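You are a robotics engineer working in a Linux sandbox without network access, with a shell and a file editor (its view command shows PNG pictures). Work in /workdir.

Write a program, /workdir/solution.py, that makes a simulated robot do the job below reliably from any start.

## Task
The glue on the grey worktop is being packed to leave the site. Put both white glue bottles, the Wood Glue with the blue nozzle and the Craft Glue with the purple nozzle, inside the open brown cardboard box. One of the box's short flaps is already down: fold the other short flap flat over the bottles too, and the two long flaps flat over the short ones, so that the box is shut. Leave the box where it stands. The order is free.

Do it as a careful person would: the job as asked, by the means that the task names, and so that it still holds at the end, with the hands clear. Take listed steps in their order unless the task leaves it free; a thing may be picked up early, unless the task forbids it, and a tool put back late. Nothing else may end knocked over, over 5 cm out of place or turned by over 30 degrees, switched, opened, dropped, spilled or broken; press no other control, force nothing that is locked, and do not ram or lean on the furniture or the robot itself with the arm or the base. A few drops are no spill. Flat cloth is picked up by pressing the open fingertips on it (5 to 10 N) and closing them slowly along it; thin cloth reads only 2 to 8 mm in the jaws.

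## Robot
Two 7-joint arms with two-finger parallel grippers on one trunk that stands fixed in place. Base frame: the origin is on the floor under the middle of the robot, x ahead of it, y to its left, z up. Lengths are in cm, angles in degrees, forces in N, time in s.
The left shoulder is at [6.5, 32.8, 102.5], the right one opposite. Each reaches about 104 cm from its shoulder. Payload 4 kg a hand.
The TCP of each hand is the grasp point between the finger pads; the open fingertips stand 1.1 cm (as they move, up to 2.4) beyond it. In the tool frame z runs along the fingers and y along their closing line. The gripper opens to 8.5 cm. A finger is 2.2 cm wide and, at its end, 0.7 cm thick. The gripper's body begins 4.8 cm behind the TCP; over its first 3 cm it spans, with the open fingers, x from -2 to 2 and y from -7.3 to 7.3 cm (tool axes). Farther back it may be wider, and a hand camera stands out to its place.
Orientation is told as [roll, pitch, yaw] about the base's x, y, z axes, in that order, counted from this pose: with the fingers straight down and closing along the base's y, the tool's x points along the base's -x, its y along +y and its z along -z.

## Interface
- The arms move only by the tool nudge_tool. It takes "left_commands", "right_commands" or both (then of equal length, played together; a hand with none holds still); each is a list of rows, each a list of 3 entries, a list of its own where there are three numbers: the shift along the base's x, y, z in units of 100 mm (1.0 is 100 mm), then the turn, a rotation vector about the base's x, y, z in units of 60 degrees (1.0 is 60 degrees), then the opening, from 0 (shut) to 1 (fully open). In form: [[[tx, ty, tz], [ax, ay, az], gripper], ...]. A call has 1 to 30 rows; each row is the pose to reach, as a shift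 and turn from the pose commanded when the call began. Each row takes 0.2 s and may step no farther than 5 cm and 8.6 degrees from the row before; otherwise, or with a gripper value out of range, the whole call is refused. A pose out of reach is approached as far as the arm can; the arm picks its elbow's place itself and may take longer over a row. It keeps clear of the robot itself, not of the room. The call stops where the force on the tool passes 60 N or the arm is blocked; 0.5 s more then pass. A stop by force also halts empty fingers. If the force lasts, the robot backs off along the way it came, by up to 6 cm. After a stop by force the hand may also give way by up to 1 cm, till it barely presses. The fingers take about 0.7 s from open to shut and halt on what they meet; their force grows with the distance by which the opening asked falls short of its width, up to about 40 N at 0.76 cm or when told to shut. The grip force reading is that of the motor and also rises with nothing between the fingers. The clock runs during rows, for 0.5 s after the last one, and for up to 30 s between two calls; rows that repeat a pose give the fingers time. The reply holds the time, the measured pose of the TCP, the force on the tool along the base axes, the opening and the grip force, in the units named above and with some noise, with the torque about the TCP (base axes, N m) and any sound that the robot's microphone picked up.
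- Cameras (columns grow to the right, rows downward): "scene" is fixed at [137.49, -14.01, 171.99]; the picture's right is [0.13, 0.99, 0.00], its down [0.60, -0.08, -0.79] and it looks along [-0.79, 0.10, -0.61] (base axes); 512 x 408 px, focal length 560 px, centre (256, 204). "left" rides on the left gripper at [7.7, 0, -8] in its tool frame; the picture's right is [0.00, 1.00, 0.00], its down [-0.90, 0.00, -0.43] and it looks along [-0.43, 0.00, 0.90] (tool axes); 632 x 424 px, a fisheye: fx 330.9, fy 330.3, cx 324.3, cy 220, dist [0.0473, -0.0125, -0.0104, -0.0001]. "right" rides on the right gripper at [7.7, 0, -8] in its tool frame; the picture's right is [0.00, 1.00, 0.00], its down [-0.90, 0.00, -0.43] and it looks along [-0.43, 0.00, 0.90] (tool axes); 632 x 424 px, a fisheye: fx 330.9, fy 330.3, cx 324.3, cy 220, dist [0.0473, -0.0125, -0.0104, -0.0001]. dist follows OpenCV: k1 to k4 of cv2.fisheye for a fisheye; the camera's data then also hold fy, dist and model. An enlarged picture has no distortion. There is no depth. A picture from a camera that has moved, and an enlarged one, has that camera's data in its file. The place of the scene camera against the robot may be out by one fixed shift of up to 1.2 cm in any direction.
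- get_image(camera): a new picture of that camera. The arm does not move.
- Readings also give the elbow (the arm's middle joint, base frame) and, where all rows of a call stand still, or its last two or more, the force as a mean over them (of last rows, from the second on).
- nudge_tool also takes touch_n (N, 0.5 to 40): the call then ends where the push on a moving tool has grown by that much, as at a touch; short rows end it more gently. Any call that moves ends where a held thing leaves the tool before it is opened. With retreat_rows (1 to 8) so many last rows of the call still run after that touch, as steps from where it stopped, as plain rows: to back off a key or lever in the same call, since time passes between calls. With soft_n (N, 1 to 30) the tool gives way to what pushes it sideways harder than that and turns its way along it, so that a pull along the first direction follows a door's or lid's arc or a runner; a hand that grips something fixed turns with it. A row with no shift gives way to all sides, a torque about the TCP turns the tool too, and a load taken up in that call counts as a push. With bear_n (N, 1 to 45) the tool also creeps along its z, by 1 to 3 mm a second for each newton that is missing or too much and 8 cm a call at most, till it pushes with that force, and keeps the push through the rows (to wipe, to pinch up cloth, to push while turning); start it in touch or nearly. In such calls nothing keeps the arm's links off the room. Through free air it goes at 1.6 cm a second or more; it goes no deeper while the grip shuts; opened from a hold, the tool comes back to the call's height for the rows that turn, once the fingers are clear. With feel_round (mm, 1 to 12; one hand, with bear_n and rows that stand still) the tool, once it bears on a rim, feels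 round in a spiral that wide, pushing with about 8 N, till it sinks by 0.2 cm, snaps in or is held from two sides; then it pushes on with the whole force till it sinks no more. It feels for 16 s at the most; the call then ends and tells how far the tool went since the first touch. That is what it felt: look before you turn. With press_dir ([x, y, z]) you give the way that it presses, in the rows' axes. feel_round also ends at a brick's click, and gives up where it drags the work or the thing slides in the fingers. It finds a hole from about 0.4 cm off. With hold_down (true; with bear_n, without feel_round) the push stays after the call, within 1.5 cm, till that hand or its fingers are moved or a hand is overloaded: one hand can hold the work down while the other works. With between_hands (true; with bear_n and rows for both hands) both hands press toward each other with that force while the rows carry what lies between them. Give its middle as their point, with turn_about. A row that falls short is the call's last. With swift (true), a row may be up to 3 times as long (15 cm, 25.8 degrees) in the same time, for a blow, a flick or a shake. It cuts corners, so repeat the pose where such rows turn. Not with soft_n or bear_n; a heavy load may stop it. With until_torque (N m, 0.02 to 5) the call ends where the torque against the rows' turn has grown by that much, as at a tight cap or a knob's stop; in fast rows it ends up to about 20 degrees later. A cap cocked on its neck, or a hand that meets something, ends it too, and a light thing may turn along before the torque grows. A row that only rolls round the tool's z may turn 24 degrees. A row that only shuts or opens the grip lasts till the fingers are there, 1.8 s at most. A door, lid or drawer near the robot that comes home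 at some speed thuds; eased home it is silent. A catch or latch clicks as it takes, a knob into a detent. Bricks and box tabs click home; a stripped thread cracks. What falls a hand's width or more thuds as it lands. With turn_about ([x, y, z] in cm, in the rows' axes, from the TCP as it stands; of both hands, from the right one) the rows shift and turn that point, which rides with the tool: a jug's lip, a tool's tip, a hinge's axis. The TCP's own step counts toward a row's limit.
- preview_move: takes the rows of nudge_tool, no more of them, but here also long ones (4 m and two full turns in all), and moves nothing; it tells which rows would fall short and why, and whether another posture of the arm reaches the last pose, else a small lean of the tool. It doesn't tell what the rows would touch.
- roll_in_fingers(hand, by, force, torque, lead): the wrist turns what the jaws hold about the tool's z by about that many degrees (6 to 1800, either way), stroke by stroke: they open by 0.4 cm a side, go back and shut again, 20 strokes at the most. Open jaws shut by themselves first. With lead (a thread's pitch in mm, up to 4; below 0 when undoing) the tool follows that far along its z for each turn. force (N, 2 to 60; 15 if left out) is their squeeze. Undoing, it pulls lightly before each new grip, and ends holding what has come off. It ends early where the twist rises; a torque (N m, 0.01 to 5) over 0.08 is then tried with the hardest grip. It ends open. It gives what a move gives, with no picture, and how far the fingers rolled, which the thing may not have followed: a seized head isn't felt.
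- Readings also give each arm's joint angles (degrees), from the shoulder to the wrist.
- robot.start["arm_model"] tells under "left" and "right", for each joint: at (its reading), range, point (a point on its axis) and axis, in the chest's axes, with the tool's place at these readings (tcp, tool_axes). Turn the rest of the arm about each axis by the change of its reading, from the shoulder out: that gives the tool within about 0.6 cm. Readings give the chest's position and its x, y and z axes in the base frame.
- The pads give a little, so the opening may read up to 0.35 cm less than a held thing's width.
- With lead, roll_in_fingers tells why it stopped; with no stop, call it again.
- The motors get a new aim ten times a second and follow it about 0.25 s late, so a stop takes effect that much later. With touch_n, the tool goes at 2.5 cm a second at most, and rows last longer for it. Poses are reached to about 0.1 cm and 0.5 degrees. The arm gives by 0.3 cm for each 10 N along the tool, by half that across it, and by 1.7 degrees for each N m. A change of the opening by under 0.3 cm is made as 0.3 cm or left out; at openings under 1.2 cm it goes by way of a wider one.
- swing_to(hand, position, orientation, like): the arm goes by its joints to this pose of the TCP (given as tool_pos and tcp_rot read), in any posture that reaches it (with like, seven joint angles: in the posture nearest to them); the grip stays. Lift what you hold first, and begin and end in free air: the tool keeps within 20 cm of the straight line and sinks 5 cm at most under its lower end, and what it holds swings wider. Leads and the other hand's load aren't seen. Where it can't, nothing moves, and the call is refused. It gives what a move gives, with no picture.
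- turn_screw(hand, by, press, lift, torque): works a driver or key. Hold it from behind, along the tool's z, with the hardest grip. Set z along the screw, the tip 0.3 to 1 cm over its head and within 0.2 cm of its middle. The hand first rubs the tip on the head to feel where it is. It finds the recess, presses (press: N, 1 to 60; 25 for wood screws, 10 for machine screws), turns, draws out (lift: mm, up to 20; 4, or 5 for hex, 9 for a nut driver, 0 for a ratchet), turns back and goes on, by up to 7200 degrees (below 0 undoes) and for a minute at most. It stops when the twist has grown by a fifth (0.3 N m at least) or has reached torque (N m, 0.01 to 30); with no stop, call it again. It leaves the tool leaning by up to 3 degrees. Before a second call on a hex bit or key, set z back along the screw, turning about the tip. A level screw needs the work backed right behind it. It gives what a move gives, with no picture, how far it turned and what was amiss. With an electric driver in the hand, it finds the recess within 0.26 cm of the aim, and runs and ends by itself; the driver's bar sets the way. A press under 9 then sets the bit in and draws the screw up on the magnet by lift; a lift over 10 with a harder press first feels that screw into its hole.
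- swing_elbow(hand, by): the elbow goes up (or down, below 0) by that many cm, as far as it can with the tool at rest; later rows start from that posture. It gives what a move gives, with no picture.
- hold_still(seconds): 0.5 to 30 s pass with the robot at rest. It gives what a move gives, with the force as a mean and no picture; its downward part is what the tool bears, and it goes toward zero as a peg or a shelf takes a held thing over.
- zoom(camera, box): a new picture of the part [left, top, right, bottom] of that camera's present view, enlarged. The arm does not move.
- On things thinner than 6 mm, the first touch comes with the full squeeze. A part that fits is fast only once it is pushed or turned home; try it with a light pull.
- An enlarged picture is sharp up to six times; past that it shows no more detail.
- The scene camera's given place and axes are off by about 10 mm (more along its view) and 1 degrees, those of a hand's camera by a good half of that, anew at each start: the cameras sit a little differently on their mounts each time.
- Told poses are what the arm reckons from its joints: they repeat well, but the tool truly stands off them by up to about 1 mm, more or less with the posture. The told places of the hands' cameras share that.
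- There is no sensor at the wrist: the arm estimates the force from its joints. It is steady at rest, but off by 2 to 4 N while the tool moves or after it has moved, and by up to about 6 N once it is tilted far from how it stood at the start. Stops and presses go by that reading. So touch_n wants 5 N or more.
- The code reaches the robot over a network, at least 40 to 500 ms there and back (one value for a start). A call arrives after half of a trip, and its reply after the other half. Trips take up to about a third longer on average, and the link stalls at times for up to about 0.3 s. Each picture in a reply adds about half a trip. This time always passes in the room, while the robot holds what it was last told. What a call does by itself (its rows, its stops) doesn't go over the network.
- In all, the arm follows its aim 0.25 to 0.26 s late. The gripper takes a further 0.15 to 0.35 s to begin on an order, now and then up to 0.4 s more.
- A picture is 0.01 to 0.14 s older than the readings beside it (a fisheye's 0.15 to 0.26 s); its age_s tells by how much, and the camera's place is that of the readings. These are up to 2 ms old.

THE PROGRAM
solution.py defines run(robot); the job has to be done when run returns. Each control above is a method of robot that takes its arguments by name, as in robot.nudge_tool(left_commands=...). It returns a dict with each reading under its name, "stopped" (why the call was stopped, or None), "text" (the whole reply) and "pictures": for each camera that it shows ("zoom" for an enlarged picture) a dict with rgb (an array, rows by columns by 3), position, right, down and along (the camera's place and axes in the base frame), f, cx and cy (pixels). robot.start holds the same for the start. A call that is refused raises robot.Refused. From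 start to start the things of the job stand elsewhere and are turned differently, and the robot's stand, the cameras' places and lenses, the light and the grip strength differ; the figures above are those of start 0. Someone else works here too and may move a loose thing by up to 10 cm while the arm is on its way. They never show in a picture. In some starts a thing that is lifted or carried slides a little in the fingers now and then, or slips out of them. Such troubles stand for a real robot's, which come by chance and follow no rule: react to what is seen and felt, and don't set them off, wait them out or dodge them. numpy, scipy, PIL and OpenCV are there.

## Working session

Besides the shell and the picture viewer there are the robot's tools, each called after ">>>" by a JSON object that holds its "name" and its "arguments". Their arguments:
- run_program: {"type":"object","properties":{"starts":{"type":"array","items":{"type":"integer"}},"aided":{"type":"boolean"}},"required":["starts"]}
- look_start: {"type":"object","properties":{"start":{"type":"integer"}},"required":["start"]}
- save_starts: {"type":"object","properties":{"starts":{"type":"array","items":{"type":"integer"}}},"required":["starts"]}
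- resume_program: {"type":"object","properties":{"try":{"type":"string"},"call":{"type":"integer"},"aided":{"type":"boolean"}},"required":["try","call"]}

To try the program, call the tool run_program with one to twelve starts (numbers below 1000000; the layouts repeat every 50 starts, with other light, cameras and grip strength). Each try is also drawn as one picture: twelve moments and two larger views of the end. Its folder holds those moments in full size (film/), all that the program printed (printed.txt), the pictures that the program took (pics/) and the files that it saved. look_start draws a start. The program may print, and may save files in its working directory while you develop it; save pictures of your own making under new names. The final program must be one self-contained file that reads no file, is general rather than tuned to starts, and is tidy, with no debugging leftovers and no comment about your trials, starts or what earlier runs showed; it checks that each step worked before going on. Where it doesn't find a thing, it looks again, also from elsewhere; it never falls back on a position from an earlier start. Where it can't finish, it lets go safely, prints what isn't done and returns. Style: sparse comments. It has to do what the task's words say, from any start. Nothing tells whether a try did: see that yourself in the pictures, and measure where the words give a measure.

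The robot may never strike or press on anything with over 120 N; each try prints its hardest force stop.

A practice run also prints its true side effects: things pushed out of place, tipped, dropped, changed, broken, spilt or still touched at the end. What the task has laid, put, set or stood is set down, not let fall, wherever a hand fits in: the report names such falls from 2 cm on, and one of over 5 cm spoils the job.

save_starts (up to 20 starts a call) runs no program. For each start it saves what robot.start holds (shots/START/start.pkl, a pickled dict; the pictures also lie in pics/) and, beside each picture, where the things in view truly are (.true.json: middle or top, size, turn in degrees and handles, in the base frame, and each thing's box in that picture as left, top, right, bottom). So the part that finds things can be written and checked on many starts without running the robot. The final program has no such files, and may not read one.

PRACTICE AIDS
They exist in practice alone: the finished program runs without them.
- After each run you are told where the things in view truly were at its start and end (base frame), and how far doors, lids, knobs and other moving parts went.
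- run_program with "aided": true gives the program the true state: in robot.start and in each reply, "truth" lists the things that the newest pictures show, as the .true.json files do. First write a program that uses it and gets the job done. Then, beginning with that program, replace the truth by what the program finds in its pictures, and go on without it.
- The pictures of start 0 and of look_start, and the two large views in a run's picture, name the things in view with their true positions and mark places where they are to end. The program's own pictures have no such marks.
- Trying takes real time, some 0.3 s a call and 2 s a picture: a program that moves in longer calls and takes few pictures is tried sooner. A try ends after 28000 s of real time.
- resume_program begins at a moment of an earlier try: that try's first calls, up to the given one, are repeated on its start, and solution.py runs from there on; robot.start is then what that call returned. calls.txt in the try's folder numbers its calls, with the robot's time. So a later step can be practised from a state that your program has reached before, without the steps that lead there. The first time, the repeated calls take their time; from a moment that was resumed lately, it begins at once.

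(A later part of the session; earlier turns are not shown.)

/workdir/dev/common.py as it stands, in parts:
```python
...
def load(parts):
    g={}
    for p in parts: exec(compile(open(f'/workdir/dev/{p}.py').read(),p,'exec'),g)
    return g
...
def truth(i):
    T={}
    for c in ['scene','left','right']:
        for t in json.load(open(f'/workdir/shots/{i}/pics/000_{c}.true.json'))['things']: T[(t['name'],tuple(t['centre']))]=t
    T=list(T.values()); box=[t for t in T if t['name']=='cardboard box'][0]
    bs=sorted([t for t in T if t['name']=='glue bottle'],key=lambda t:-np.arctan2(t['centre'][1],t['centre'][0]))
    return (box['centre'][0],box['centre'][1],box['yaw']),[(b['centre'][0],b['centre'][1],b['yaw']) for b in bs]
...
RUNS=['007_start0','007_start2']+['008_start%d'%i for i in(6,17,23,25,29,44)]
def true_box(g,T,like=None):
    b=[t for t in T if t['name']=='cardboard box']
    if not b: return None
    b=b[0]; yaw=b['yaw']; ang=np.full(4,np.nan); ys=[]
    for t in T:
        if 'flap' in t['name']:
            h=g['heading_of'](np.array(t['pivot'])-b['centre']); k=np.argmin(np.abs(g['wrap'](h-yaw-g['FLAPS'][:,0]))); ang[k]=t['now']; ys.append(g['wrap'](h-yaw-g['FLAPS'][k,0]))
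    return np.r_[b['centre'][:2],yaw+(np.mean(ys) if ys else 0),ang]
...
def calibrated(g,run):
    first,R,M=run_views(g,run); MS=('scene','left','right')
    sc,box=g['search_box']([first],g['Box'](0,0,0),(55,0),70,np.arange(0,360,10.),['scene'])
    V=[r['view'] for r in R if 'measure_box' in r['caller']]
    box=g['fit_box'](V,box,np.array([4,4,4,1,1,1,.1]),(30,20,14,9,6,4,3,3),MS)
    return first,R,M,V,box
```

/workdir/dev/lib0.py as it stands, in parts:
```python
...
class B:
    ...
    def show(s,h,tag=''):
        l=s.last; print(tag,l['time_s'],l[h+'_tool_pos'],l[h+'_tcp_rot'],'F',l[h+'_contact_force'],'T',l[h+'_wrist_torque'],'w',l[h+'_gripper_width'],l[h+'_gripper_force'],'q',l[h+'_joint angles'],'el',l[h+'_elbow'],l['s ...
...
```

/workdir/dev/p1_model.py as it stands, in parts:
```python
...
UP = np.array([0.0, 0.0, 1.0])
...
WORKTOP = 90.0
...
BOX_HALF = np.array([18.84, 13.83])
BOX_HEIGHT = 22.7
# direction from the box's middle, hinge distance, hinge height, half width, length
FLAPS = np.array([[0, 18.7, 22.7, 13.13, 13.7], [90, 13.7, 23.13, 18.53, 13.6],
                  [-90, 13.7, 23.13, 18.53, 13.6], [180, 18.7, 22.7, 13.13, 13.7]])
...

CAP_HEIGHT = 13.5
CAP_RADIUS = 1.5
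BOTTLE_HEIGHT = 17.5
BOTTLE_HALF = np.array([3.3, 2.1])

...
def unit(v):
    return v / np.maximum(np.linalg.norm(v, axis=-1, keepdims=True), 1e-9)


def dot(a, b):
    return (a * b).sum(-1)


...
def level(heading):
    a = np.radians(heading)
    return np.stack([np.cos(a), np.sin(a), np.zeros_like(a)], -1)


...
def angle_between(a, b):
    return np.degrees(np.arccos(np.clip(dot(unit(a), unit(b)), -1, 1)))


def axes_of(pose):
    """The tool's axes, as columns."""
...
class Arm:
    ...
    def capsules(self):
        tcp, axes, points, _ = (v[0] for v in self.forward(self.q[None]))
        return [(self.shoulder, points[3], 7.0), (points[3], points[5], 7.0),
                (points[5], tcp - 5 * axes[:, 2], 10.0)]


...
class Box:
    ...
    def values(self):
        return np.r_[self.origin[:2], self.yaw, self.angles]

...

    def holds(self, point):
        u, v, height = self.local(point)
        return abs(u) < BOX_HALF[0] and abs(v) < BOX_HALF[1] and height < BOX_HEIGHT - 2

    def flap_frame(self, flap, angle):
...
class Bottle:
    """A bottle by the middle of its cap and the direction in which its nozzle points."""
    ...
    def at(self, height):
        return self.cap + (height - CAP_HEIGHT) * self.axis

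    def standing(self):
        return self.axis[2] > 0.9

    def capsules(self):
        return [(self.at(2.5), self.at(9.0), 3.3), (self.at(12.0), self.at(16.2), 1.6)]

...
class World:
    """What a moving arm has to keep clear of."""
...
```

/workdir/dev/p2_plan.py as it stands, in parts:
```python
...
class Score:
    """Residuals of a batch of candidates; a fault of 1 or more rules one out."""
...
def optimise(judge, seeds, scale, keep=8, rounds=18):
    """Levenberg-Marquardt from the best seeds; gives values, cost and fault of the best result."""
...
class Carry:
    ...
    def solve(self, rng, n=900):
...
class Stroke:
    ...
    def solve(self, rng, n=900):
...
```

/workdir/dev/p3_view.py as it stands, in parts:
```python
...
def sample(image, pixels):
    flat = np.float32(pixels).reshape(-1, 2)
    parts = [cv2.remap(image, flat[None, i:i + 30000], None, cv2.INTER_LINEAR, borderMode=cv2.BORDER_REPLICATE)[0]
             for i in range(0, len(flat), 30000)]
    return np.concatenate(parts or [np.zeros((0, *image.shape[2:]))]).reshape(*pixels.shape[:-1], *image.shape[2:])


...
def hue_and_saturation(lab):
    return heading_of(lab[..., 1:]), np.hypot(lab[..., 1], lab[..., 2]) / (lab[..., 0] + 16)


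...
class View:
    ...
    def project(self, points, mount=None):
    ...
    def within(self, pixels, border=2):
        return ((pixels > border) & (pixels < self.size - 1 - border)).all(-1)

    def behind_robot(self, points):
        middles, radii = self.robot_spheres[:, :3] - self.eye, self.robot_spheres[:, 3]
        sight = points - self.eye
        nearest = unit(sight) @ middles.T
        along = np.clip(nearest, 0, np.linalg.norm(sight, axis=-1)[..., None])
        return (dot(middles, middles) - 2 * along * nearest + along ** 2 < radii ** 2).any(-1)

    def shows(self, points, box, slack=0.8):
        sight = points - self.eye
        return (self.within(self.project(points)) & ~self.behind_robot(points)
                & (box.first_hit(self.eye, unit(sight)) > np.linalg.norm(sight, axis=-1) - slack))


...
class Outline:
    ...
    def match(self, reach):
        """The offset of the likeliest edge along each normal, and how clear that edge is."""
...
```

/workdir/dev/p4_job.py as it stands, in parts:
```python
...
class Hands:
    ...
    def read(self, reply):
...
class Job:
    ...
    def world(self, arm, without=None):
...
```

View /tmp/m.png

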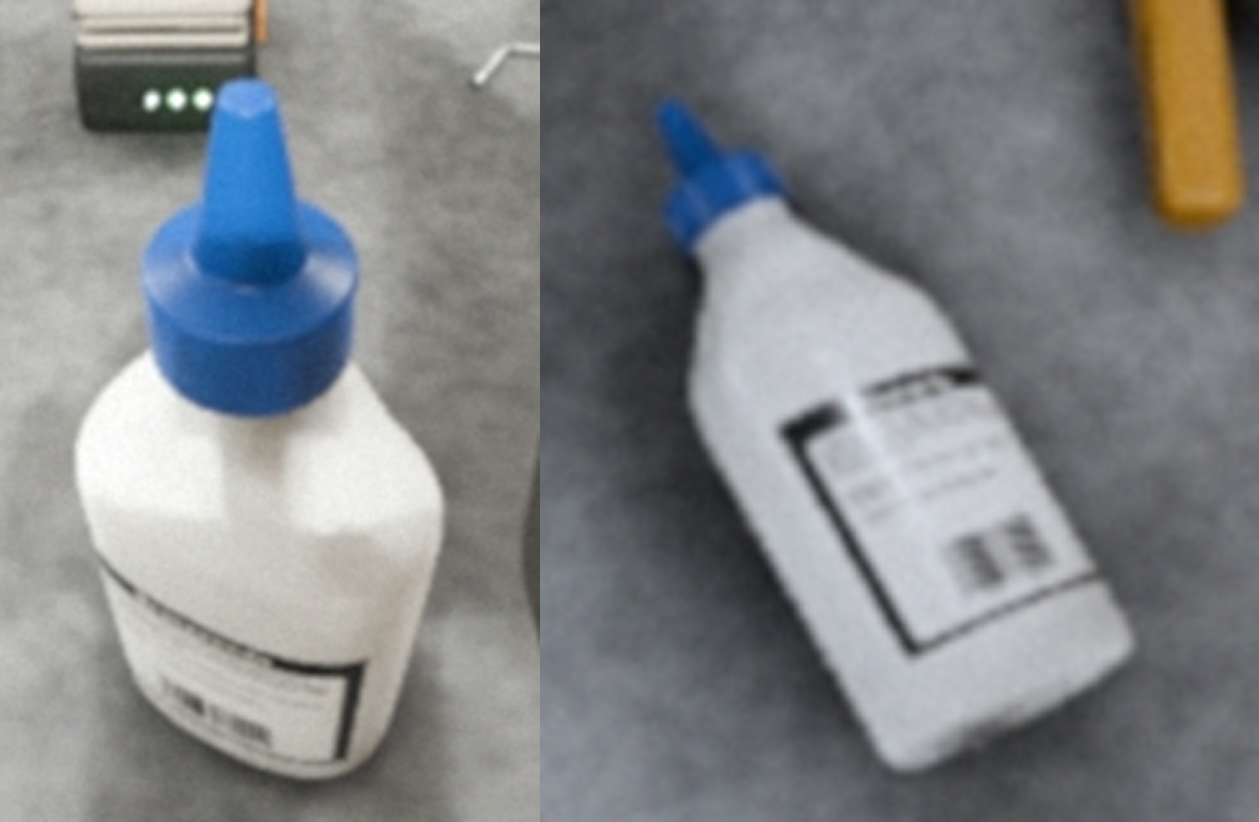

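```bash
cd /workdir/dev; cat > p3_caps.py <<'EOF'


# ---------------------------------------------------------------- finding the bottles

BOTTLES = {"Wood Glue": -82.0, "Craft Glue": -52.0}  # hue of the cap
# height and radius of the rims that make up the outline of cap and nozzle
CAP_RIMS = np.array([[12.7, 1.5], [14.2, 1.5], [17.5, 0.35]])
COMPASS = level(np.arange(0, 360, 20.0))[:, :2]


class Blob:
    """A patch of a cap's colour, by how far it reaches in each direction of the compass."""

    def __init__(self, view, pixels):
        self.view, self.pixel = view, pixels.mean(0)
        self.extent = (pixels @ COMPASS.T).max(0) + 0.3
        self.ray = view.rays(self.pixel)
        rays = view.rays(self.pixel + np.eye(2))
        self.pixel_angle = np.sqrt(np.linalg.norm(np.cross(*(rays - self.ray))))
        self.distance = np.sqrt(7.8 / len(pixels)) / self.pixel_angle
        self.guess = view.eye + self.distance * self.ray


def cap_blobs(view, name):
    hue, saturation = hue_and_saturation(view.lab)
    chroma = view.lab[..., 1:] @ level(BOTTLES[name])[:2]
    mask = np.uint8((np.abs(hue - BOTTLES[name]) < 14) & (saturation > 0.33) & (chroma > 6))
    labels, _ = ndimage.label(cv2.morphologyEx(mask, cv2.MORPH_CLOSE, np.ones((3, 3))))
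    blobs = []
    for k, box in enumerate(ndimage.find_objects(labels), 1):
        box = tuple(slice(max(s.start - 3, 0), s.stop + 3) for s in box)
        core = labels[box] == k
        if core.sum() >= 15:
            patch = ndimage.binary_dilation(core, iterations=2) & (chroma[box] > 0.45 * np.median(chroma[box][core]))
            if patch.sum() >= 15:
                blobs.append(Blob(view, np.argwhere(patch)[:, ::-1] + [box[1].start, box[0].start]))
    return blobs


def rim_points(caps, axes):
    a = unit(np.cross(axes, [0.53, 0.61, 0.59]))
    ring = COMPASS[:, :1] * a[:, None] + COMPASS[:, 1:] * np.cross(axes, a)[:, None]
    return np.concatenate([(caps + (h - CAP_HEIGHT) * axes)[:, None] + r * ring for h, r in CAP_RIMS], 1)


def soften(residual, width):
    return residual / (1 + (residual / width) ** 2) ** 0.3


def fit_cap(blobs, seeds, expect, box=None):
    """The bottle whose cap best explains the blobs, the cost, and the misfit in each view."""
    weights = [np.ones(len(COMPASS)) for _ in blobs]

    def outline(v, blob):
        reach = blob.view.project(rim_points(v[:, :3], unit(v[:, 3:]))) @ COMPASS.T
        return reach.max(1) - blob.extent, reach.argmax(1)

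    def tolerance(blob):
        return 0.8 + 0.025 / (blob.distance * blob.pixel_angle)

    def judge(v):
        score = Score(len(v))
        score.cost(10 * (np.linalg.norm(v[:, 3:], axis=1) - 1))
        score.cost(expect(v[:, :3], unit(v[:, 3:])))
        for blob, weight in zip(blobs, weights):
            # the told place of a camera is a little off in each picture
            miss = outline(v, blob)[0] * weight
            play = np.linalg.solve((COMPASS.T * weight) @ COMPASS + 1.5 * np.eye(2), COMPASS.T)
            shift = miss @ play.T
            score.cost(0.7 * soften((miss - shift @ COMPASS.T * weight) / tolerance(blob), 1.5))
            score.cost(soften(shift, 2.0))
        return score

    scale = np.array([0.6, 0.6, 0.6, 0.2, 0.2, 0.2])
    v = optimise(judge, seeds, scale, min(4, len(seeds)), 10)[0]
    if box is not None:
        points = rim_points(v[None, :3], unit(v[None, 3:]))[0]
        for blob, weight in zip(blobs, weights):
            miss, which = outline(v[None], blob)
            weight[~blob.view.shows(points[which[0]], box) & (miss[0] > 0)] = 0
    v, cost, _ = optimise(judge, v[None], scale, 1, 8)
    misfits = [np.sqrt(np.mean((outline(v[None], blob)[0] * weight) ** 2)) * blob.distance * blob.pixel_angle
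               for blob, weight in zip(blobs, weights)]
    return Bottle(v[:3], v[3:]), cost, np.array(misfits)
EOF
cat > t_prof.py <<'EOF'
from common import *
from scipy.optimize import least_squares
g=load(['p1_model','p2_plan','p3_view','p3_caps']); globals().update(g); np.set_printoptions(precision=2)
D=[]
for run in RUNS:
    first,R,M,V,box=calibrated(g,run)
    for r in R:
        if r['cam']=='scene' or not r['caller'].startswith(('close_in','survey','fetch')): continue
        for t in r['truth']:
            if t['name']=='glue bottle' and t['tilt']<1 and t['centre'][2]<99.6:
                cap=np.array(t['centre'])+[0,0,4.8]; v=r['view']
                if np.linalg.norm(cap-v.eye)>45: continue
                for n in BOTTLES:
                    for b in cap_blobs(v,n):
                        if np.linalg.norm(b.guess-cap)<0.25*b.distance: D.append((run,b,cap,r))
print(len(D)); print('dist ratio',np.percentile([b.distance/np.linalg.norm(cap+.5*UP-b.view.eye) for _,b,cap,r in D],[0,10,50,90,100]))
def res(p,full=False):
    CAP_RIMS[:]=[[p[0],p[1]],[p[2],p[1]],[17.5,p[3]]]; out=[];S=[]
    for _,b,cap,r in D:
        m=(b.view.project(rim_points(cap[None],UP[None]))@COMPASS.T).max(1)[0]-b.extent+p[4]
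        s=2*m@COMPASS/len(m); out.append(m-COMPASS@s); S.append(s*b.distance*b.pixel_angle)
    return (out,S) if full else np.concatenate(out)
p=least_squares(res,[12.7,1.5,14.2,.35,0],loss='cauchy',f_scale=.7).x; print(p); o,S=res(p,True)
for lo,hi in((0,13),(13,18),(18,28),(28,60)):
    k=[i for i,d in enumerate(D) if lo<d[1].distance<hi]; print(lo,hi,len(k),'rms px',np.percentile([np.std(o[i]) for i in k],[50,90,100]),'mean',np.percentile([np.mean(o[i]) for i in k],[10,50,90]),'shift cm mean',np.mean([S[i] for i in k],0),'rms',np.sqrt(np.mean([S[i]**2 for i in k],0)),'max',np.abs([S[i] for i in k]).max(0))
EOF
python3 t_prof.py
```

```text
94
dist ratio [0.91 0.95 1.02 1.1  1.18]
[13.32  1.45 14.76 -0.29 -0.18]
0 13 14 rms px [0.63 1.66 1.9 ] mean [-0.44  0.05  1.14] shift cm mean [-0.06  0.04] rms [0.12 0.11] max [0.21 0.17]
13 18 28 rms px [0.46 1.07 1.62] mean [-0.55  0.02  0.76] shift cm mean [-0.07 -0.  ] rms [0.11 0.1 ] max [0.25 0.22]
18 28 20 rms px [0.34 1.16 2.1 ] mean [-0.25  0.03  0.44] shift cm mean [-0.03 -0.01] rms [0.09 0.11] max [0.27 0.26]
28 60 32 rms px [0.31 0.39 0.7 ] mean [-0.18  0.02  0.25] shift cm mean [ 0.02 -0.  ] rms [0.13 0.13] max [0.33 0.4 ]
```

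```bash
cd /workdir/dev; python3 - <<'EOF'
s=open('p1_model.py').read()
s=s.replace("CAP_HEIGHT = 13.5\nCAP_RADIUS = 1.5\nBOTTLE_HEIGHT = 17.5\n","CAP_HEIGHT = 14.0\nCAP_RADIUS = 1.45\n").replace("BOX_HEIGHT = 22.7\n","BOX_HEIGHT = 22.7\nBOX_FLOOR = 0.6\n")
s=s.replace('''    def holds(self, point):
        u, v, height = self.local(point)
        return abs(u) < BOX_HALF[0] and abs(v) < BOX_HALF[1] and height < BOX_HEIGHT - 2
''','''    def holds(self, points):
        local = self.local(points)
        return (np.abs(local[..., :2]) < BOX_HALF).all(-1) & (local[..., 2] < BOX_HEIGHT - 2)
''')
s=s.replace("return self.axis[2] > 0.9","return self.axis[2] > 0.85")
open('p1_model.py','w').write(s)
s=open('p3_caps.py').read()
s=s.replace("[[12.7, 1.5], [14.2, 1.5], [17.5, 0.35]]","[[13.3, CAP_RADIUS], [14.75, CAP_RADIUS], [17.5, 0.3]]").replace(".max(0) + 0.3",".max(0) + 0.5").replace("np.sqrt(7.8 / len","np.sqrt(7.5 / len")
s+='''

def at_rest(box):
    """Leans a fit toward a bottle that stands or lies on the worktop or in the box."""
    def expect(caps, axes):
        above = caps[:, 2] - WORKTOP - BOX_FLOOR * box.holds(caps)
        standing = np.c_[(above - CAP_HEIGHT) / 0.2, (axes - UP) / 0.02]
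        lying = np.c_[(above - 2.4) / 0.6, axes * [0, 0, 16]]
        off = np.where((dot(standing, standing) < 20 * dot(lying, lying))[:, None], standing, lying)
        return off / np.sqrt(1 + dot(off, off) / 12)[:, None]
    return expect


def crossing(a, b):
    """Where the sight lines to two blobs meet, if they can be of the same cap."""
    depths = np.linalg.lstsq(np.c_[a.ray, -b.ray], b.view.eye - a.view.eye, rcond=None)[0]
    if np.linalg.norm(b.view.eye - a.view.eye) < 0.06 * a.distance or abs(a.ray @ b.ray) > 0.999:
        depths = np.array([a.distance, (a.guess - b.view.eye) @ b.ray])
    ends = [blob.view.eye + depth * blob.ray for blob, depth in zip((a, b), depths)]
    sizes = depths / [a.distance, b.distance]
    return np.mean(ends, 0) if np.linalg.norm(ends[0] - ends[1]) < 1.5 and 0.55 < min(sizes) <= max(sizes) < 1.3 else None


def find_bottle(name, views, box):
    """The bottle that these views show, or None."""
    def plausible(blob):
        nearer = blob.view.eye + 0.6 * blob.distance * blob.ray
        return np.linalg.norm(nearer[:2]) < 125 and WORKTOP - 3 < nearer[2] and blob.guess[2] < WORKTOP + 45

    blobs = [sorted(filter(plausible, cap_blobs(view, name)), key=lambda blob: blob.distance)[:6] for view in views]
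    axes = np.vstack([UP, level(np.arange(0.0, 360, 30))])
    used, best, best_score = set(), None, 0.0
    for blob in sorted((blob for some in blobs for blob in some), key=lambda blob: blob.distance)[:20]:
        if blob in used:
            continue
        group, places = [blob], [blob.guess]
        for some in blobs:
            matches = [(other, crossing(blob, other)) for other in some if other.view is not blob.view]
            matches = [match for match in matches if match[1] is not None]
            if matches:
                other, place = min(matches, key=lambda match: np.linalg.norm(match[1] - blob.guess))
                group.append(other)
                places.append(place)
        middle = np.median(places[len(places) > 1:], axis=0)
        bottle, cost, misfits = fit_cap(group, np.c_[middle - 0.6 * axes, axes], at_rest(box), box)
        fitting = [other for other, misfit in zip(group, misfits) if misfit < 0.15]
        used.update(fitting)
        points = np.array([bottle.cap, bottle.at(16.0)])
        wanting = [view for view in views if view.shows(points, box).all() and all(b.view is not view for b in group)]
        unrest = np.linalg.norm(at_rest(box)(bottle.cap[None], bottle.axis[None])) > 2.5
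        score = len(fitting) - 0.6 * len(wanting) - 1.2 * unrest - 2 * np.median(misfits)
        DEBUG.append((name,len(group),bottle.cap,bottle.axis,cost,misfits,len(wanting),unrest,score,blob.pixel))
        if score > best_score and WORKTOP < bottle.cap[2] < WORKTOP + 42:
            best, best_score = bottle, score
    return best
DEBUG=[]
'''
open('p3_caps.py','w').write(s)
EOF
cat > t_bot.py <<'EOF'
from common import *
g=load(['p1_model','p2_plan','p3_view','p3_caps']); globals().update(g); np.set_printoptions(precision=2)
E=[];T=0;N=0
for run in sys.argv[1:] or RUNS:
    first,R,M,V,box=calibrated(g,run); i=int(run.split('start')[1]); tb=truth(i)[1]
    for k,n in enumerate(BOTTLES):
        t=time.time(); b=find_bottle(n,V,box); print(run[4:],n[0],None if b is None else (b.cap-[*tb[k][:2],104],b.axis),'%.1fs'%(time.time()-t),end=' ')
    print()
    for r in R:
        tb=true_box(g,r['truth']); bx=box if tb is None else Box(*box.values()[:3],np.where(np.isnan(tb[3:]),box.angles,tb[3:]))
        for n in BOTTLES:
            DEBUG.clear(); t=time.time(); b=find_bottle(n,[r['view']],bx); T+=time.time()-t; N+=1
            if b is None:
                continue
            ts=[t for t in r['truth'] if t['name']=='glue bottle']; e=min([b.at(8.75)-t['centre'] for t in ts]+[np.full(3,99)],key=np.linalg.norm)
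            E.append((np.linalg.norm(e),np.linalg.norm(b.cap-r['view'].eye)))
            if np.linalg.norm(e)>2.5: d=max(DEBUG,key=lambda d:d[8]); print('  bad',r['file'][-13:],n[0],b.cap,b.axis,e,d[4].round(),d[5],d[9].round())
E=np.array(E); print(N,len(E),T/N)
for lo,hi in((0,15),(15,25),(25,45),(45,200)): e=E[(E[:,1]>lo)&(E[:,1]<hi),0]; print(lo,len(e),np.percentile(e,[50,80,95]))
EOF
python3 t_bot.py 2>&1 | cut -c1-170 > /tmp/o.txt; grep -c bad /tmp/o.txt; grep -v bad /tmp/o.txt; grep bad /tmp/o.txt | head -30
```

```text
25
start0 W (array([-0.11,  0.03, -0.05]), array([ 0.  , -0.01,  1.  ])) 0.3s start0 C (array([ 0.01, -0.08, -0.04]), array([0.  , 0.01, 1.  ])) 0.2s 
start2 W (array([-0.16,  0.05, -0.12]), array([-0.  , -0.01,  1.  ])) 0.3s start2 C (array([ 0.14,  0.13, -0.04]), array([-0.,  0.,  1.])) 0.1s 
start6 W (array([ 0.06,  0.05, -0.11]), array([ 0., -0.,  1.])) 0.2s start6 C (array([ 0.34, -0.01, -0.  ]), array([-0.,  0.,  1.])) 0.1s 
start17 W (array([ 0.23, -0.04,  0.  ]), array([-0., -0.,  1.])) 0.1s start17 C None 0.1s 
start23 W (array([-0.06,  0.31, -0.01]), array([-0.,  0.,  1.])) 0.3s start23 C (array([ 0.04,  0.2 , -0.07]), array([-0.  ,  0.01,  1.  ])) 0.1s 
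start25 W (array([ 0.11,  0.16, -0.07]), array([ 0., -0.,  1.])) 0.4s start25 C (array([ 0.13, -0.17, -0.07]), array([0., 0., 1.])) 0.1s 
start29 W (array([0.1 , 0.17, 0.08]), array([-0.,  0.,  1.])) 0.2s start29 C (array([0.06, 0.17, 0.01]), array([ 0., -0.,  1.])) 0.1s 
start44 W (array([-0.11,  0.23, -0.02]), array([-0.  ,  0.01,  1.  ])) 0.2s start44 C (array([-0.26, -0.12,  0.01]), array([ 0., -0.,  1.])) 0.1s 
604 224 0.01799668421018992
0 31 [0.19 0.4  1.87]
15 47 [0.17 0.23 0.7 ]
25 46 [0.18 0.25 0.42]
45 100 [ 0.25  9.82 60.68]
  bad 094_right.png W [ 40.23 -82.76  92.31] [0.05 1.   0.01] [-13.16 -57.5  -21.37] 3.0 [0.11] [623. 374.]
  bad 083_right.png W [104.27  12.1   92.74] [-0.48 -0.88 -0.02] [24.31 -1.7  -6.45] 5.0 [0.14] [99. 38.]
  bad 085_right.png W [104.42  12.99  92.59] [-0.46 -0.89 -0.01] [24.36 -0.76 -6.67] 4.0 [0.11] [74. 37.]
  bad 087_right.png W [104.55  14.02  92.32] [-0.45 -0.89  0.01] [24.42  0.3  -7.02] 3.0 [0.11] [53. 37.]
  bad 091_right.png W [104.4   13.32  92.41] [-0.44 -0.9  -0.  ] [24.21 -0.37 -6.87] 3.0 [0.1] [63. 48.]
  bad /148_left.png C [93.61  6.09 92.4 ] [ 0.49 -0.87 -0.  ] [ 8.34  1.77 -6.89] 0.0 [0.02] [319. 166.]
  bad /150_left.png C [93.67  6.13 92.4 ] [ 0.53 -0.85 -0.  ] [ 8.17  1.67 -6.9 ] 0.0 [0.01] [319. 165.]
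  bad 163_right.png W [92.3  24.83 92.4 ] [ 0.46  0.89 -0.  ] [ 7.36  1.78 -6.9 ] 0.0 [0.] [333. 163.]
  bad 165_right.png W [91.78 24.36 92.4 ] [ 0.49  0.87 -0.  ] [ 6.69  1.39 -6.9 ] 0.0 [0.] [334. 163.]
  bad /169_left.png W [127.84 -45.57  92.48] [-1.    0.   -0.01] [ 50.38 -54.47  -6.74] 2.0 [0.14] [252.   2.]
  bad 026_right.png W [ 86.33 -65.03  92.47] [-0.91  0.41 -0.02] [  0.61 -45.7   -6.13] 1.0 [0.09] [484. 210.]
  bad 044_right.png W [-102.46 -144.49   92.43] [0.09 1.   0.  ] [-110.8   -75.02   -6.27] 1.0 [0.14] [628.  61.]
  bad 062_right.png W [ 85.1  -64.97  92.54] [-0.87  0.5  -0.02] [ -0.75 -46.09  -6.85] 3.0 [0.11] [240. 196.]
  bad /096_left.png W [ 46.1  -70.13  92.41] [ 0.34 -0.94  0.01] [-20.61 -33.8   -6.33] 0.0 [0.05] [628. 147.]
  bad 042_right.png W [ 86.2  -47.19  92.5 ] [ 0.89 -0.45  0.02] [  6.72 -51.62  -6.33] 3.0 [0.1] [624. 311.]
  bad /016_left.png W [102.98  36.85  92.4 ] [0.97 0.26 0.  ] [ 5.8   2.6  -6.31] 0.0 [0.06] [243. 214.]
  bad 027_right.png W [ 99.26 -56.99  92.4 ] [ 0.52 -0.85 -0.  ] [ 34.42 -10.71  -6.3 ] 0.0 [0.02] [461. 401.]
  bad /063_left.png W [129.24 -31.67  92.52] [-0.94  0.34 -0.01] [72.08  8.36 -6.11] 3.0 [0.14] [400.  33.]
  bad 120_right.png W [ 48.76 -82.54  92.31] [0.09 1.   0.02] [-15.14 -55.76 -18.18] 2.0 [0.09] [624. 413.]
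  bad /179_left.png W [112.18  10.01  92.48] [ 0.28 -0.96  0.01] [32.12  5.25 -6.85] 2.0 [0.12] [279. 130.]
  bad /038_left.png W [106.57   9.64  92.36] [-0.93  0.38 -0.01] [ 29.44 -11.24  -6.3 ] 2.0 [0.11] [295. 117.]
  bad 049_scene.png W [86.7  11.62 93.02] [ 0.6 -0.8  0. ] [ 1.57 -3.07 -5.68] 0.0 [0.05] [160. 291.]
  bad /062_left.png W [105.5   10.04  93.52] [-0.92  0.37 -0.12] [ 28.34 -10.81  -7.07] 10.0 [0.12] [139. 200.]
  bad /090_left.png W [104.21   9.14  92.22] [-0.04 -1.   -0.02] [ 21.31 -14.61  -8.68] 4.0 [0.11] [432.   6.]
  bad 095_right.png W [  29.95 -103.39   92.44] [ 0.31 -0.95 -0.  ] [-34.46 -55.99  -6.26] 2.0 [0.1] [626. 370.]
```

```bash
cd /workdir/dev; python3 - <<'EOF'
s=open('p3_caps.py').read()
s=s.replace('''    misfits = [np.sqrt(np.mean((outline(v[None], blob)[0] * weight) ** 2)) * blob.distance * blob.pixel_angle
               for blob, weight in zip(blobs, weights)]
''','''    misfits = [np.hypot(np.sqrt(np.mean((outline(v[None], blob)[0] * weight) ** 2)) / tolerance(blob),
                        3 * (1 - weight.mean())) for blob, weight in zip(blobs, weights)]
''').replace("0.8 + 0.025 / (blob","0.45 + 0.045 / (blob").replace("score.cost(0.7 * soften","score.cost(0.6 * soften").replace("misfit < 0.15]","misfit < 1.1]").replace("2 * np.median(misfits)","0.3 * np.median(misfits)")
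open('p3_caps.py','w').write(s)
EOF
cat > t_stat.py <<'EOF'
from common import *
g=load(['p1_model','p2_plan','p3_view','p3_caps']); globals().update(g); np.set_printoptions(precision=2)
G=[];B=[]
for run in sys.argv[1:] or RUNS:
    first,R,M,V,box=calibrated(g,run)
    for r in R:
        tb=true_box(g,r['truth']); bx=box if tb is None else Box(*box.values()[:3],np.where(np.isnan(tb[3:]),box.angles,tb[3:]))
        if r['caller'].startswith('in_hand'): continue
        for n in BOTTLES:
            DEBUG.clear(); find_bottle(n,[r['view']],bx); v=r['view']
            for d in DEBUG:
                b=Bottle(d[2],d[3]); e=min([np.linalg.norm(b.at(8.75)-t['centre']) for t in r['truth'] if t['name']=='glue bottle']+[99])
                side=unit(np.cross(b.axis,b.cap-v.eye)); P=np.array([b.at(10.5)+k*side for k in(-1.75,1.75)]+[b.at(11.3)])
                lab=sample(v.lab,v.project(P)); sat=hue_and_saturation(lab)[1]; capl=sample(v.lab,v.project(b.cap[None]))[0,0]
                row=[np.linalg.norm(b.cap-v.eye),d[5][0],d[7],np.sort(sat)[1],np.sort(lab[:,0])[1]/max(capl,1),bx.holds(b.cap),b.standing()]
                (G if e<1.5 else B).append(row)
                if e<1.5 and (d[5][0]>1.1 or row[3]>.3 or row[4]<1.1) and row[0]<30: print(r['file'][-24:],np.array(row))
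G=np.array(G,float);B=np.array(B,float)
for lo,hi in((0,20),(20,45),(45,200)):
    x=G[(G[:,0]>lo)&(G[:,0]<hi)]; y=B[(B[:,0]>lo)&(B[:,0]<hi)&(B[:,2]==0)]; print(lo,len(x),'misfit',np.percentile(x[:,1],[50,80,95]),'sat',np.percentile(x[:,3],[50,90,98]),'L',np.percentile(x[:,4],[2,10,50]),'| false',len(y),np.sort(y[:,1])[:12], ((y[:,1]<1.1)&(y[:,3]<.3)&(y[:,4]>1.15)).sum())
EOF
python3 t_stat.py
```

```text
start0/pics/055_left.png [14.62  0.41  0.    0.73  0.93  0.    1.  ]
start0/pics/058_left.png [11.08  0.41  0.    0.68  0.99  0.    1.  ]
start0/pics/076_left.png [15.74  0.31  0.    0.37  1.75  1.    1.  ]
tart0/pics/086_right.png [15.06  0.35  0.    0.8   0.96  0.    1.  ]
tart0/pics/088_right.png [11.49  0.22  0.    0.93  0.77  0.    1.  ]
tart0/pics/106_right.png [19.54  1.88  0.    0.07  0.92  1.    1.  ]
start2/pics/054_left.png [16.38  0.32  0.    0.18  0.94  0.    1.  ]
start2/pics/056_left.png [12.84  1.17  0.    0.8   0.89  0.    1.  ]
tart2/pics/087_right.png [11.43  0.17  0.    0.83  0.7   0.    1.  ]
start6/pics/056_left.png [15.02  0.23  0.    0.2   1.08  0.    1.  ]
start6/pics/058_left.png [11.45  0.84  0.    0.82  0.67  0.    1.  ]
start6/pics/086_left.png [11.31  1.18  0.    0.89  0.84  0.    1.  ]
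tart17/pics/061_left.png [10.74  1.49  0.    0.12  1.79  0.    1.  ]
tart23/pics/083_left.png [15.14  0.37  0.    0.61  0.92  0.    1.  ]
tart23/pics/085_left.png [11.59  0.71  0.    0.16  0.7   0.    1.  ]
tart23/pics/103_left.png [16.37  0.51  0.    0.58  0.95  1.    1.  ]
art23/pics/112_right.png [15.95  0.37  0.    0.56  1.28  0.    1.  ]
art23/pics/114_right.png [12.4   0.27  0.    0.86  0.71  0.    1.  ]
tart25/pics/053_left.png [15.06  0.43  0.    0.49  0.79  0.    1.  ]
tart25/pics/056_left.png [11.36  0.17  0.    0.61  0.97  0.    1.  ]
tart29/pics/086_left.png [11.43  0.28  0.    0.68  1.    0.    1.  ]
tart29/pics/104_left.png [16.68  1.28  0.    0.2   1.07  1.    1.  ]
art29/pics/112_right.png [15.28  0.36  0.    0.75  0.76  0.    1.  ]
art29/pics/115_right.png [11.56  0.25  0.    0.96  0.97  0.    1.  ]
art29/pics/132_right.png [16.57  0.48  0.    0.35  0.9   1.    1.  ]
tart44/pics/084_left.png [14.59  0.91  0.    0.43  1.02  0.    1.  ]
tart44/pics/086_left.png [10.92  0.49  0.    0.4   0.99  0.    1.  ]
0 47 misfit [0.37 0.79 1.25] sat [0.21 0.82 0.94] L [0.69 0.77 1.08] | false 0 [] 0
20 57 misfit [0.39 0.48 0.99] sat [0.03 0.1  0.16] L [1.26 1.44 2.24] | false 1 [1.33] 0
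45 75 misfit [0.61 0.79 1.36] sat [0.02 0.11 0.18] L [1.14 1.61 2.09] | false 56 [0.74 0.8  0.84 0.85 0.88 0.9  0.95 0.97 1.   1.02 1.09 1.13] 9
```

```bash
cd /workdir/dev; python3 - <<'EOF'
s=open('p3_caps.py').read()
s=s.replace("& (miss[0] > 0)] = 0","& (miss[0] > tolerance(blob))] = 0")
s=s[:s.index('def find_bottle')]+'''def sightings(name, views, box):
    """The bottles that these views may show, as (score, bottle), the likeliest first."""
    def plausible(blob):
        nearer = blob.view.eye + 0.6 * blob.distance * blob.ray
        return np.linalg.norm(nearer[:2]) < 125 and WORKTOP - 3 < nearer[2] and blob.guess[2] < WORKTOP + 45

    blobs = [sorted(filter(plausible, cap_blobs(view, name)), key=lambda blob: blob.distance)[:6] for view in views]
    axes = np.vstack([UP, level(np.arange(0.0, 360, 30))])
    used, found = set(), []
    for blob in sorted((blob for some in blobs for blob in some), key=lambda blob: blob.distance)[:24]:
        if blob in used:
            continue
        group, places = [blob], [blob.guess]
        for some in blobs:
            matches = [(other, crossing(blob, other)) for other in some if other.view is not blob.view]
            matches = [match for match in matches if match[1] is not None]
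            if matches:
                other, place = min(matches, key=lambda match: np.linalg.norm(match[1] - blob.guess))
                group.append(other)
                places.append(place)
        middle = np.median(places[len(places) > 1:], axis=0)
        bottle, misfits = fit_cap(group, np.c_[middle - 0.4 * axes, axes], at_rest(box), box)
        fitting = [(other, misfit) for other, misfit in zip(group, misfits) if misfit < 2.0]
        used.update(other for other, _ in fitting)
        points = np.array([bottle.cap, bottle.at(16.0)])
        wanting = [view for view in views if view.shows(points, box).all() and all(b.view is not view for b in group)]
        uneasy = np.linalg.norm(at_rest(box)(bottle.cap[None], bottle.axis[None])) > 2.5
        score = sum((1 - 0.3 * misfit) * np.clip(45 / other.distance, 0.4, 2.0) for other, misfit in fitting)
        score -= 0.4 * len(wanting) + 0.5 * uneasy + 0.15 * (not bottle.standing())
        if score > 0 and WORKTOP < bottle.cap[2] < WORKTOP + 42 and np.linalg.norm(bottle.cap[:2]) < 130:
            if bottle.standing() and not uneasy:
                bottle.axis = UP
            found.append((score, bottle))
    return sorted(found, key=lambda item: -item[0])


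def held_bottle(name, view, expected, closing):
    """Where the picture shows a bottle that may have slid or turned between the pads, or None."""
    pixel = view.project(expected.cap)
    blobs = [blob for blob in cap_blobs(view, name) if np.linalg.norm(blob.pixel - pixel) < 110 and blob.distance < 24]
    if not blobs:
        return None

    def expect(caps, axes):
        moved, turned = caps - expected.cap, axes - expected.axis
        return np.c_[moved / 1.2, turned / 0.12, moved @ closing / 0.4, turned @ closing / 0.03]

    seeds = np.array([np.r_[expected.cap - slide * expected.axis, expected.axis] for slide in (0, 1.5)])
    bottle, misfits = fit_cap([min(blobs, key=lambda blob: blob.distance)], seeds, expect)
    return bottle if misfits[0] < 2.0 else None


# ---------------------------------------------------------------- what else is on the worktop

def stereo_points(a, b):
    """Points on what two views from side by side both show."""
    right = unit(b.eye - a.eye)
    down = unit(np.cross(a.axes[:, 2], right))
    columns, rows = np.meshgrid(np.arange(-400.0, 330) / 260, np.arange(-200.0, 170) / 260)
    rays = columns[..., None] * right + rows[..., None] * down + np.cross(right, down)
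    pixels = [view.project(view.eye + rays) for view in (a, b)]
    images = [sample(cv2.GaussianBlur(view.rgb, (0, 0), 0.8), p) for view, p in zip((a, b), pixels)]
    matcher = cv2.StereoSGBM_create(0, 80, 7, 1200, 9000, 1, 31, 12, 250, 1, cv2.STEREO_SGBM_MODE_HH4)
    disparity = matcher.compute(*images) / 16
    valid = (disparity > 8) & a.within(pixels[0], 6)
    points = a.eye + rays[valid] * (260 * np.linalg.norm(b.eye - a.eye) / disparity[valid])[:, None]
    points = points[(points[:, 2] > WORKTOP - 1.5) & (points[:, 2] < WORKTOP + 34)][::2]
    return points[b.within(b.project(points), 6) & ~a.behind_robot(points) & ~b.behind_robot(points)]


class Worktop:
    """A map of the bare worktop and of the other things on it."""
    CELL, CELLS, LAYERS = 2.0, 140, 24

    def __init__(self):
        self.heights = np.zeros((self.CELLS, self.CELLS))
        self.bare = np.zeros((self.CELLS, self.CELLS), bool)
        self.gaps = self.inland = None

    def cell(self, coordinate):
        return coordinate / self.CELL + self.CELLS / 2

    def add(self, points, world):
        """Takes in seen points, but for those on the things that the world already holds."""
        points = points[(np.linalg.norm(points[:, :2], axis=1) < 135) & (world.distance(points.T) > 2.2)]
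        cells = tuple(np.rint(self.cell(points[:, :2])).astype(int).T)
        counts = np.zeros((self.CELLS, self.CELLS, self.LAYERS))
        np.add.at(counts, cells + (np.rint(np.maximum(points[:, 2] - WORKTOP, 0) / self.CELL).astype(int),), 1)
        solid = (counts >= 5) & (ndimage.uniform_filter(counts * (np.arange(self.LAYERS) > 0), 3) * 27 >= 30)
        heights = (solid * np.arange(self.LAYERS)).max(2) * self.CELL
        seen = (heights > 0) | (counts[..., 0] >= 8)
        self.heights[seen], self.bare[seen] = heights[seen], heights[seen] == 0
        filled = (np.arange(self.LAYERS) * self.CELL <= self.heights[..., None]) & (self.heights[..., None] > 0)
        self.gaps = np.float32(ndimage.distance_transform_edt(~filled) - 0.3) * self.CELL if filled.any() else None
        top = np.argwhere(ndimage.binary_opening(self.bare, np.ones((2, 2))))
        corners = self.cell(world.box.place(*(BOX_HALF * [[1, 1], [1, -1], [-1, 1], [-1, -1]]).T, 0.0)[:, :2])
        hull = cv2.convexHull(np.int32(np.vstack([top, corners]))[:, ::-1].copy())
        inside = cv2.fillConvexPoly(np.zeros(self.bare.shape, np.uint8), hull, 1)
        self.inland = self.CELL * (ndimage.distance_transform_edt(inside) - ndimage.distance_transform_edt(1 - inside))

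    def distance(self, points):
        """From the other things, for points laid out as [..., xyz, n]."""
        x, y, z = (points[..., i, :] for i in range(3))
        gap, low = np.full(x.shape, 20, np.float32), z < WORKTOP + self.heights.max() + 9
        if self.gaps is not None:
            gap[low] = ndimage.map_coordinates(self.gaps, [self.cell(x[low]), self.cell(y[low]), (z[low] - WORKTOP) / self.CELL],
                                               order=1, mode="nearest")
        return gap

    def from_edge(self, points):
        return ndimage.map_coordinates(self.inland, np.moveaxis(self.cell(points[..., :2]), -1, 0), order=1, mode="nearest")

    def free(self, points):
        """Whether a bottle could stand there."""
        roomy = ndimage.uniform_filter(np.float32(self.bare), 5)
        cells = self.cell(points[:, :2]).T
        return (ndimage.map_coordinates(roomy, cells, order=1) > 0.6) & (self.from_edge(points) > 7)
'''
s=s.replace("    v, cost, _ = optimise(judge, v[None], scale, 1, 8)","    v = optimise(judge, v[None], scale, 1, 8)[0]").replace("return Bottle(v[:3], v[3:]), cost, np.array(misfits)","return Bottle(v[:3], v[3:]), misfits").replace("the blobs, the cost, and the","the blobs, and the")
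open('p3_caps.py','w').write(s)
EOF
cat > t_map.py <<'EOF'
from common import *
g=load(['p1_model','p2_plan','p3_view','p3_caps']); globals().update(g); np.set_printoptions(precision=2)
ims=[]
for run in sys.argv[1:] or RUNS:
    first,R,M,V,box=calibrated(g,run); S=[r['view'] for r in R if r['caller'].startswith('survey')]; W=Worktop(); bs=[]
    t=time.time()
    for k,n in enumerate(BOTTLES):
        f=sightings(n,S[2*k:2*k+2],box); bs+=[f[0][1]] if f else []; print(run[4:],[round(x[0],2) for x in sightings(n,V,box)],[round(x[0],2) for x in f],end='; ')
    for k in(0,2): W.add(stereo_points(*S[k:k+2]),World(box,[c for b in bs for c in b.capsules()]))
    print('%.1fs'%(time.time()-t),end=' held: ')
    for r in R:
        if r['caller'].startswith('in_hand'):
            pose=r['poses'][r['cam']]; A=axes_of(pose); t=min([t for t in r['truth'] if t['name']=='glue bottle'],key=lambda t:np.linalg.norm(t['centre']-pose[:3]))
            exp=Bottle(pose[:3]+.9*A[:,2]+.15*UP); b=[x for x in [held_bottle(n,r['view'],exp,A[:,1]) for n in BOTTLES] if x]
            print('%.1f/%d'%(np.linalg.norm(b[0].at(8.75)-t['centre']),abs(angle_between(b[0].axis,UP)-t['tilt'])) if b else 'None(w%.1f)'%r['reply'][r['cam']+'_gripper_width'],end=' ')
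    print()
    im=cv2.applyColorMap(np.uint8(np.clip(W.heights*9,0,255)),cv2.COLORMAP_JET); im[W.heights==0]=0; im[(W.inland>0)&(W.heights==0)]=50; im[W.bare]=140
    im=cv2.resize(im,None,fx=4,fy=4,interpolation=cv2.INTER_NEAREST); px=lambda p:tuple(np.int32((W.cell(p[:2])+.5)*4)[::-1].tolist())
    cv2.polylines(im,[np.array([px(box.place(u*18.8,v*13.8,0.)) for u,v in((1,1),(1,-1),(-1,-1),(-1,1))])],True,(0,200,255))
    for b in bs: cv2.circle(im,px(b.cap),5,(255,255,255))
    ims.append(im[::-1,::-1][:330,90:470])
cv2.imwrite('/tmp/m.png',np.vstack([np.hstack(ims[:4]),np.hstack(ims[4:8])]))
EOF
python3 t_map.py
```

```text
start0 [np.float64(2.33)] [np.float64(1.98)]; start0 [np.float64(3.22)] [np.float64(1.98)]; 1.0s held: 0.6/0 1.5/4 1.6/4 1.5/4 1.2/0 1.2/0 1.3/0 1.5/3 1.6/2 None(w3.0) 
start2 [np.float64(1.51)] [np.float64(2.1)]; start2 [np.float64(0.49), np.float64(0.4)] [np.float64(2.16)]; 0.8s held: None(w2.9) None(w2.9) None(w2.9) None(w2.9) None(w2.9) 0.3/0 0.4/0 None(w2.9) None(w2.9) None(w2.9) 
start6 [np.float64(1.08)] [np.float64(2.1)]; start6 [np.float64(0.75)] [np.float64(2.09)]; 0.7s held: None(w3.1) None(w3.1) None(w3.0) 0.4/0 0.8/0 None(w2.8) 0.2/0 0.6/0 None(w1.4) 
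start17 [np.float64(0.35)] [np.float64(1.23)]; start17 [np.float64(0.61)] [np.float64(1.68)]; 0.6s held: 0.9/3 
start23 [np.float64(0.5)] [np.float64(1.96)]; start23 [np.float64(2.41), np.float64(2.41)] [np.float64(1.98)]; 1.0s held: 0.4/2 0.3/0 0.3/1 0.3/1 0.2/0 0.1/0 0.4/3 None(w2.9) 1.5/11 0.7/3 0.2/1 0.3/1 0.6/4 0.7/6 None(w0.8) 
start25 [np.float64(1.39)] [np.float64(1.82)]; start25 [np.float64(0.75), np.float64(0.75)] [np.float64(2.12)]; 0.9s held: 0.5/1 None(w1.2) 
start29 [np.float64(0.53), np.float64(0.53)] [np.float64(1.97)]; start29 [np.float64(1.28)] [np.float64(2.2)]; 0.8s held: 1.1/5 1.0/5 1.0/4 1.0/2 0.8/3 None(w2.9) 0.4/3 0.7/0 0.4/0 None(w2.9) 1.5/0 1.5/0 None(w2.9) 1.9/6 None(w2.9) 
start44 [np.float64(0.29)] [np.float64(1.34), np.float64(0.22)]; start44 [np.float64(0.84)] [np.float64(2.2)]; 0.9s held: None(w2.9) 0.9/3 0.8/3 0.7/3 0.7/3 None(w3.0) None(w0.0) 
```

View /tmp/m.png

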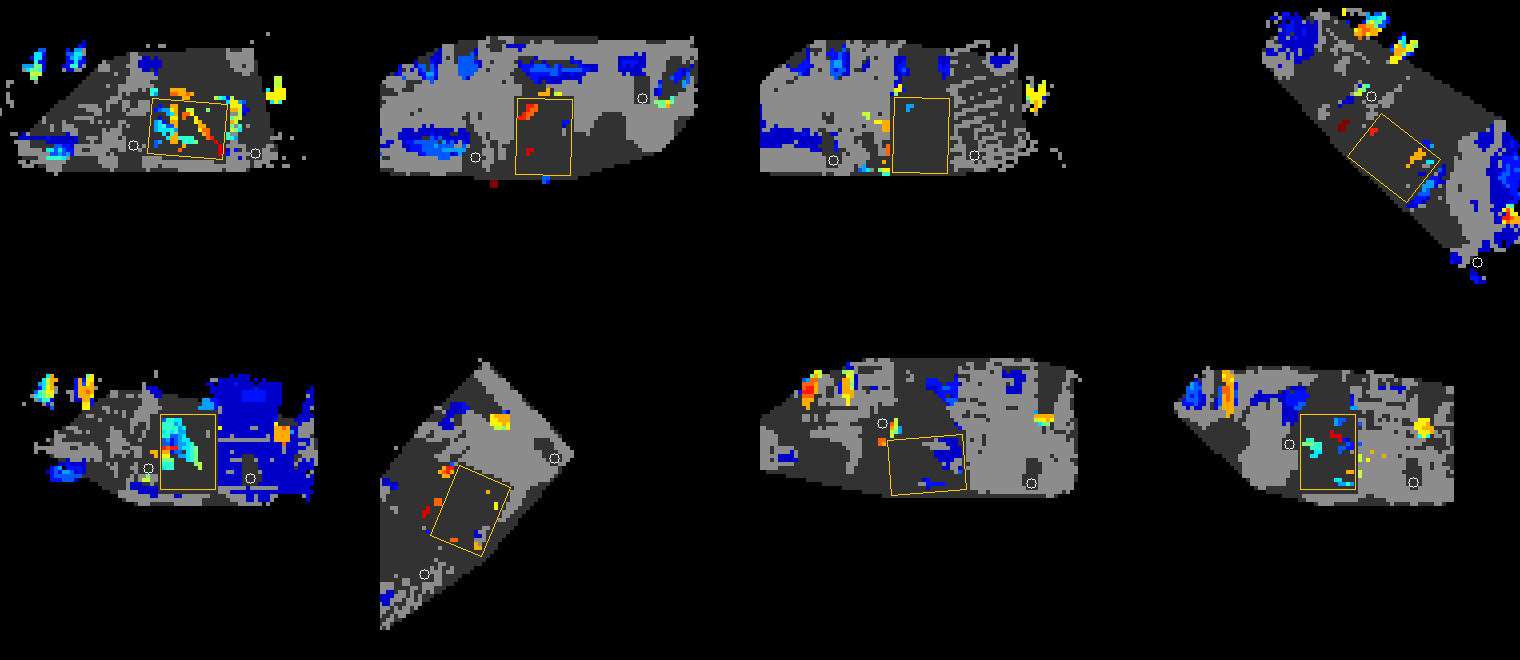

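```bash
cd /workdir/dev; cat > t_held.py <<'EOF'
from common import *
g=load(['p1_model','p2_plan','p3_view','p3_caps']); globals().update(g); np.set_printoptions(precision=2)
ims=[]
for run,ks in (('007_start2',(0,5)),('008_start29',(0,5,10,12)),('008_start44',(0,5)),):
    first,R,M,V,box=calibrated(g,run); H=[r for r in R if r['caller'].startswith('in_hand')]
    for k in ks:
        r=H[k]; v=r['view']; pose=r['poses'][r['cam']]; t=min([t for t in r['truth'] if t['name']=='glue bottle'],key=lambda t:np.linalg.norm(t['centre']-pose[:3]))
        cap=np.array(t['centre'])+5.25*UP; im=cv2.resize(v.rgb[210:400,230:420],None,fx=2,fy=2,interpolation=cv2.INTER_CUBIC)
        for p in v.project(rim_points(cap[None],UP[None]))[0]: cv2.circle(im,tuple(np.int32((p-[230,210]+.5)*2).tolist()),2,(0,255,0),-1)
        for n in BOTTLES:
            for b in cap_blobs(v,n):
                if b.distance<30:
                    for c,e in zip(COMPASS,b.extent):
                        p=b.pixel+c*(e-b.pixel@c); cv2.line(im,*[tuple(np.int32((p+s*c[::-1]*[1,-1]-[230,210]+.5)*2).tolist()) for s in(8,-8)],(255,0,0))
        ims.append(im[:,:,::-1])
cv2.imwrite('/tmp/m.png',np.vstack([np.hstack(ims[:4]),np.hstack(ims[4:8])]))
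EOF
python3 t_held.py
```

```text
(no output)
```

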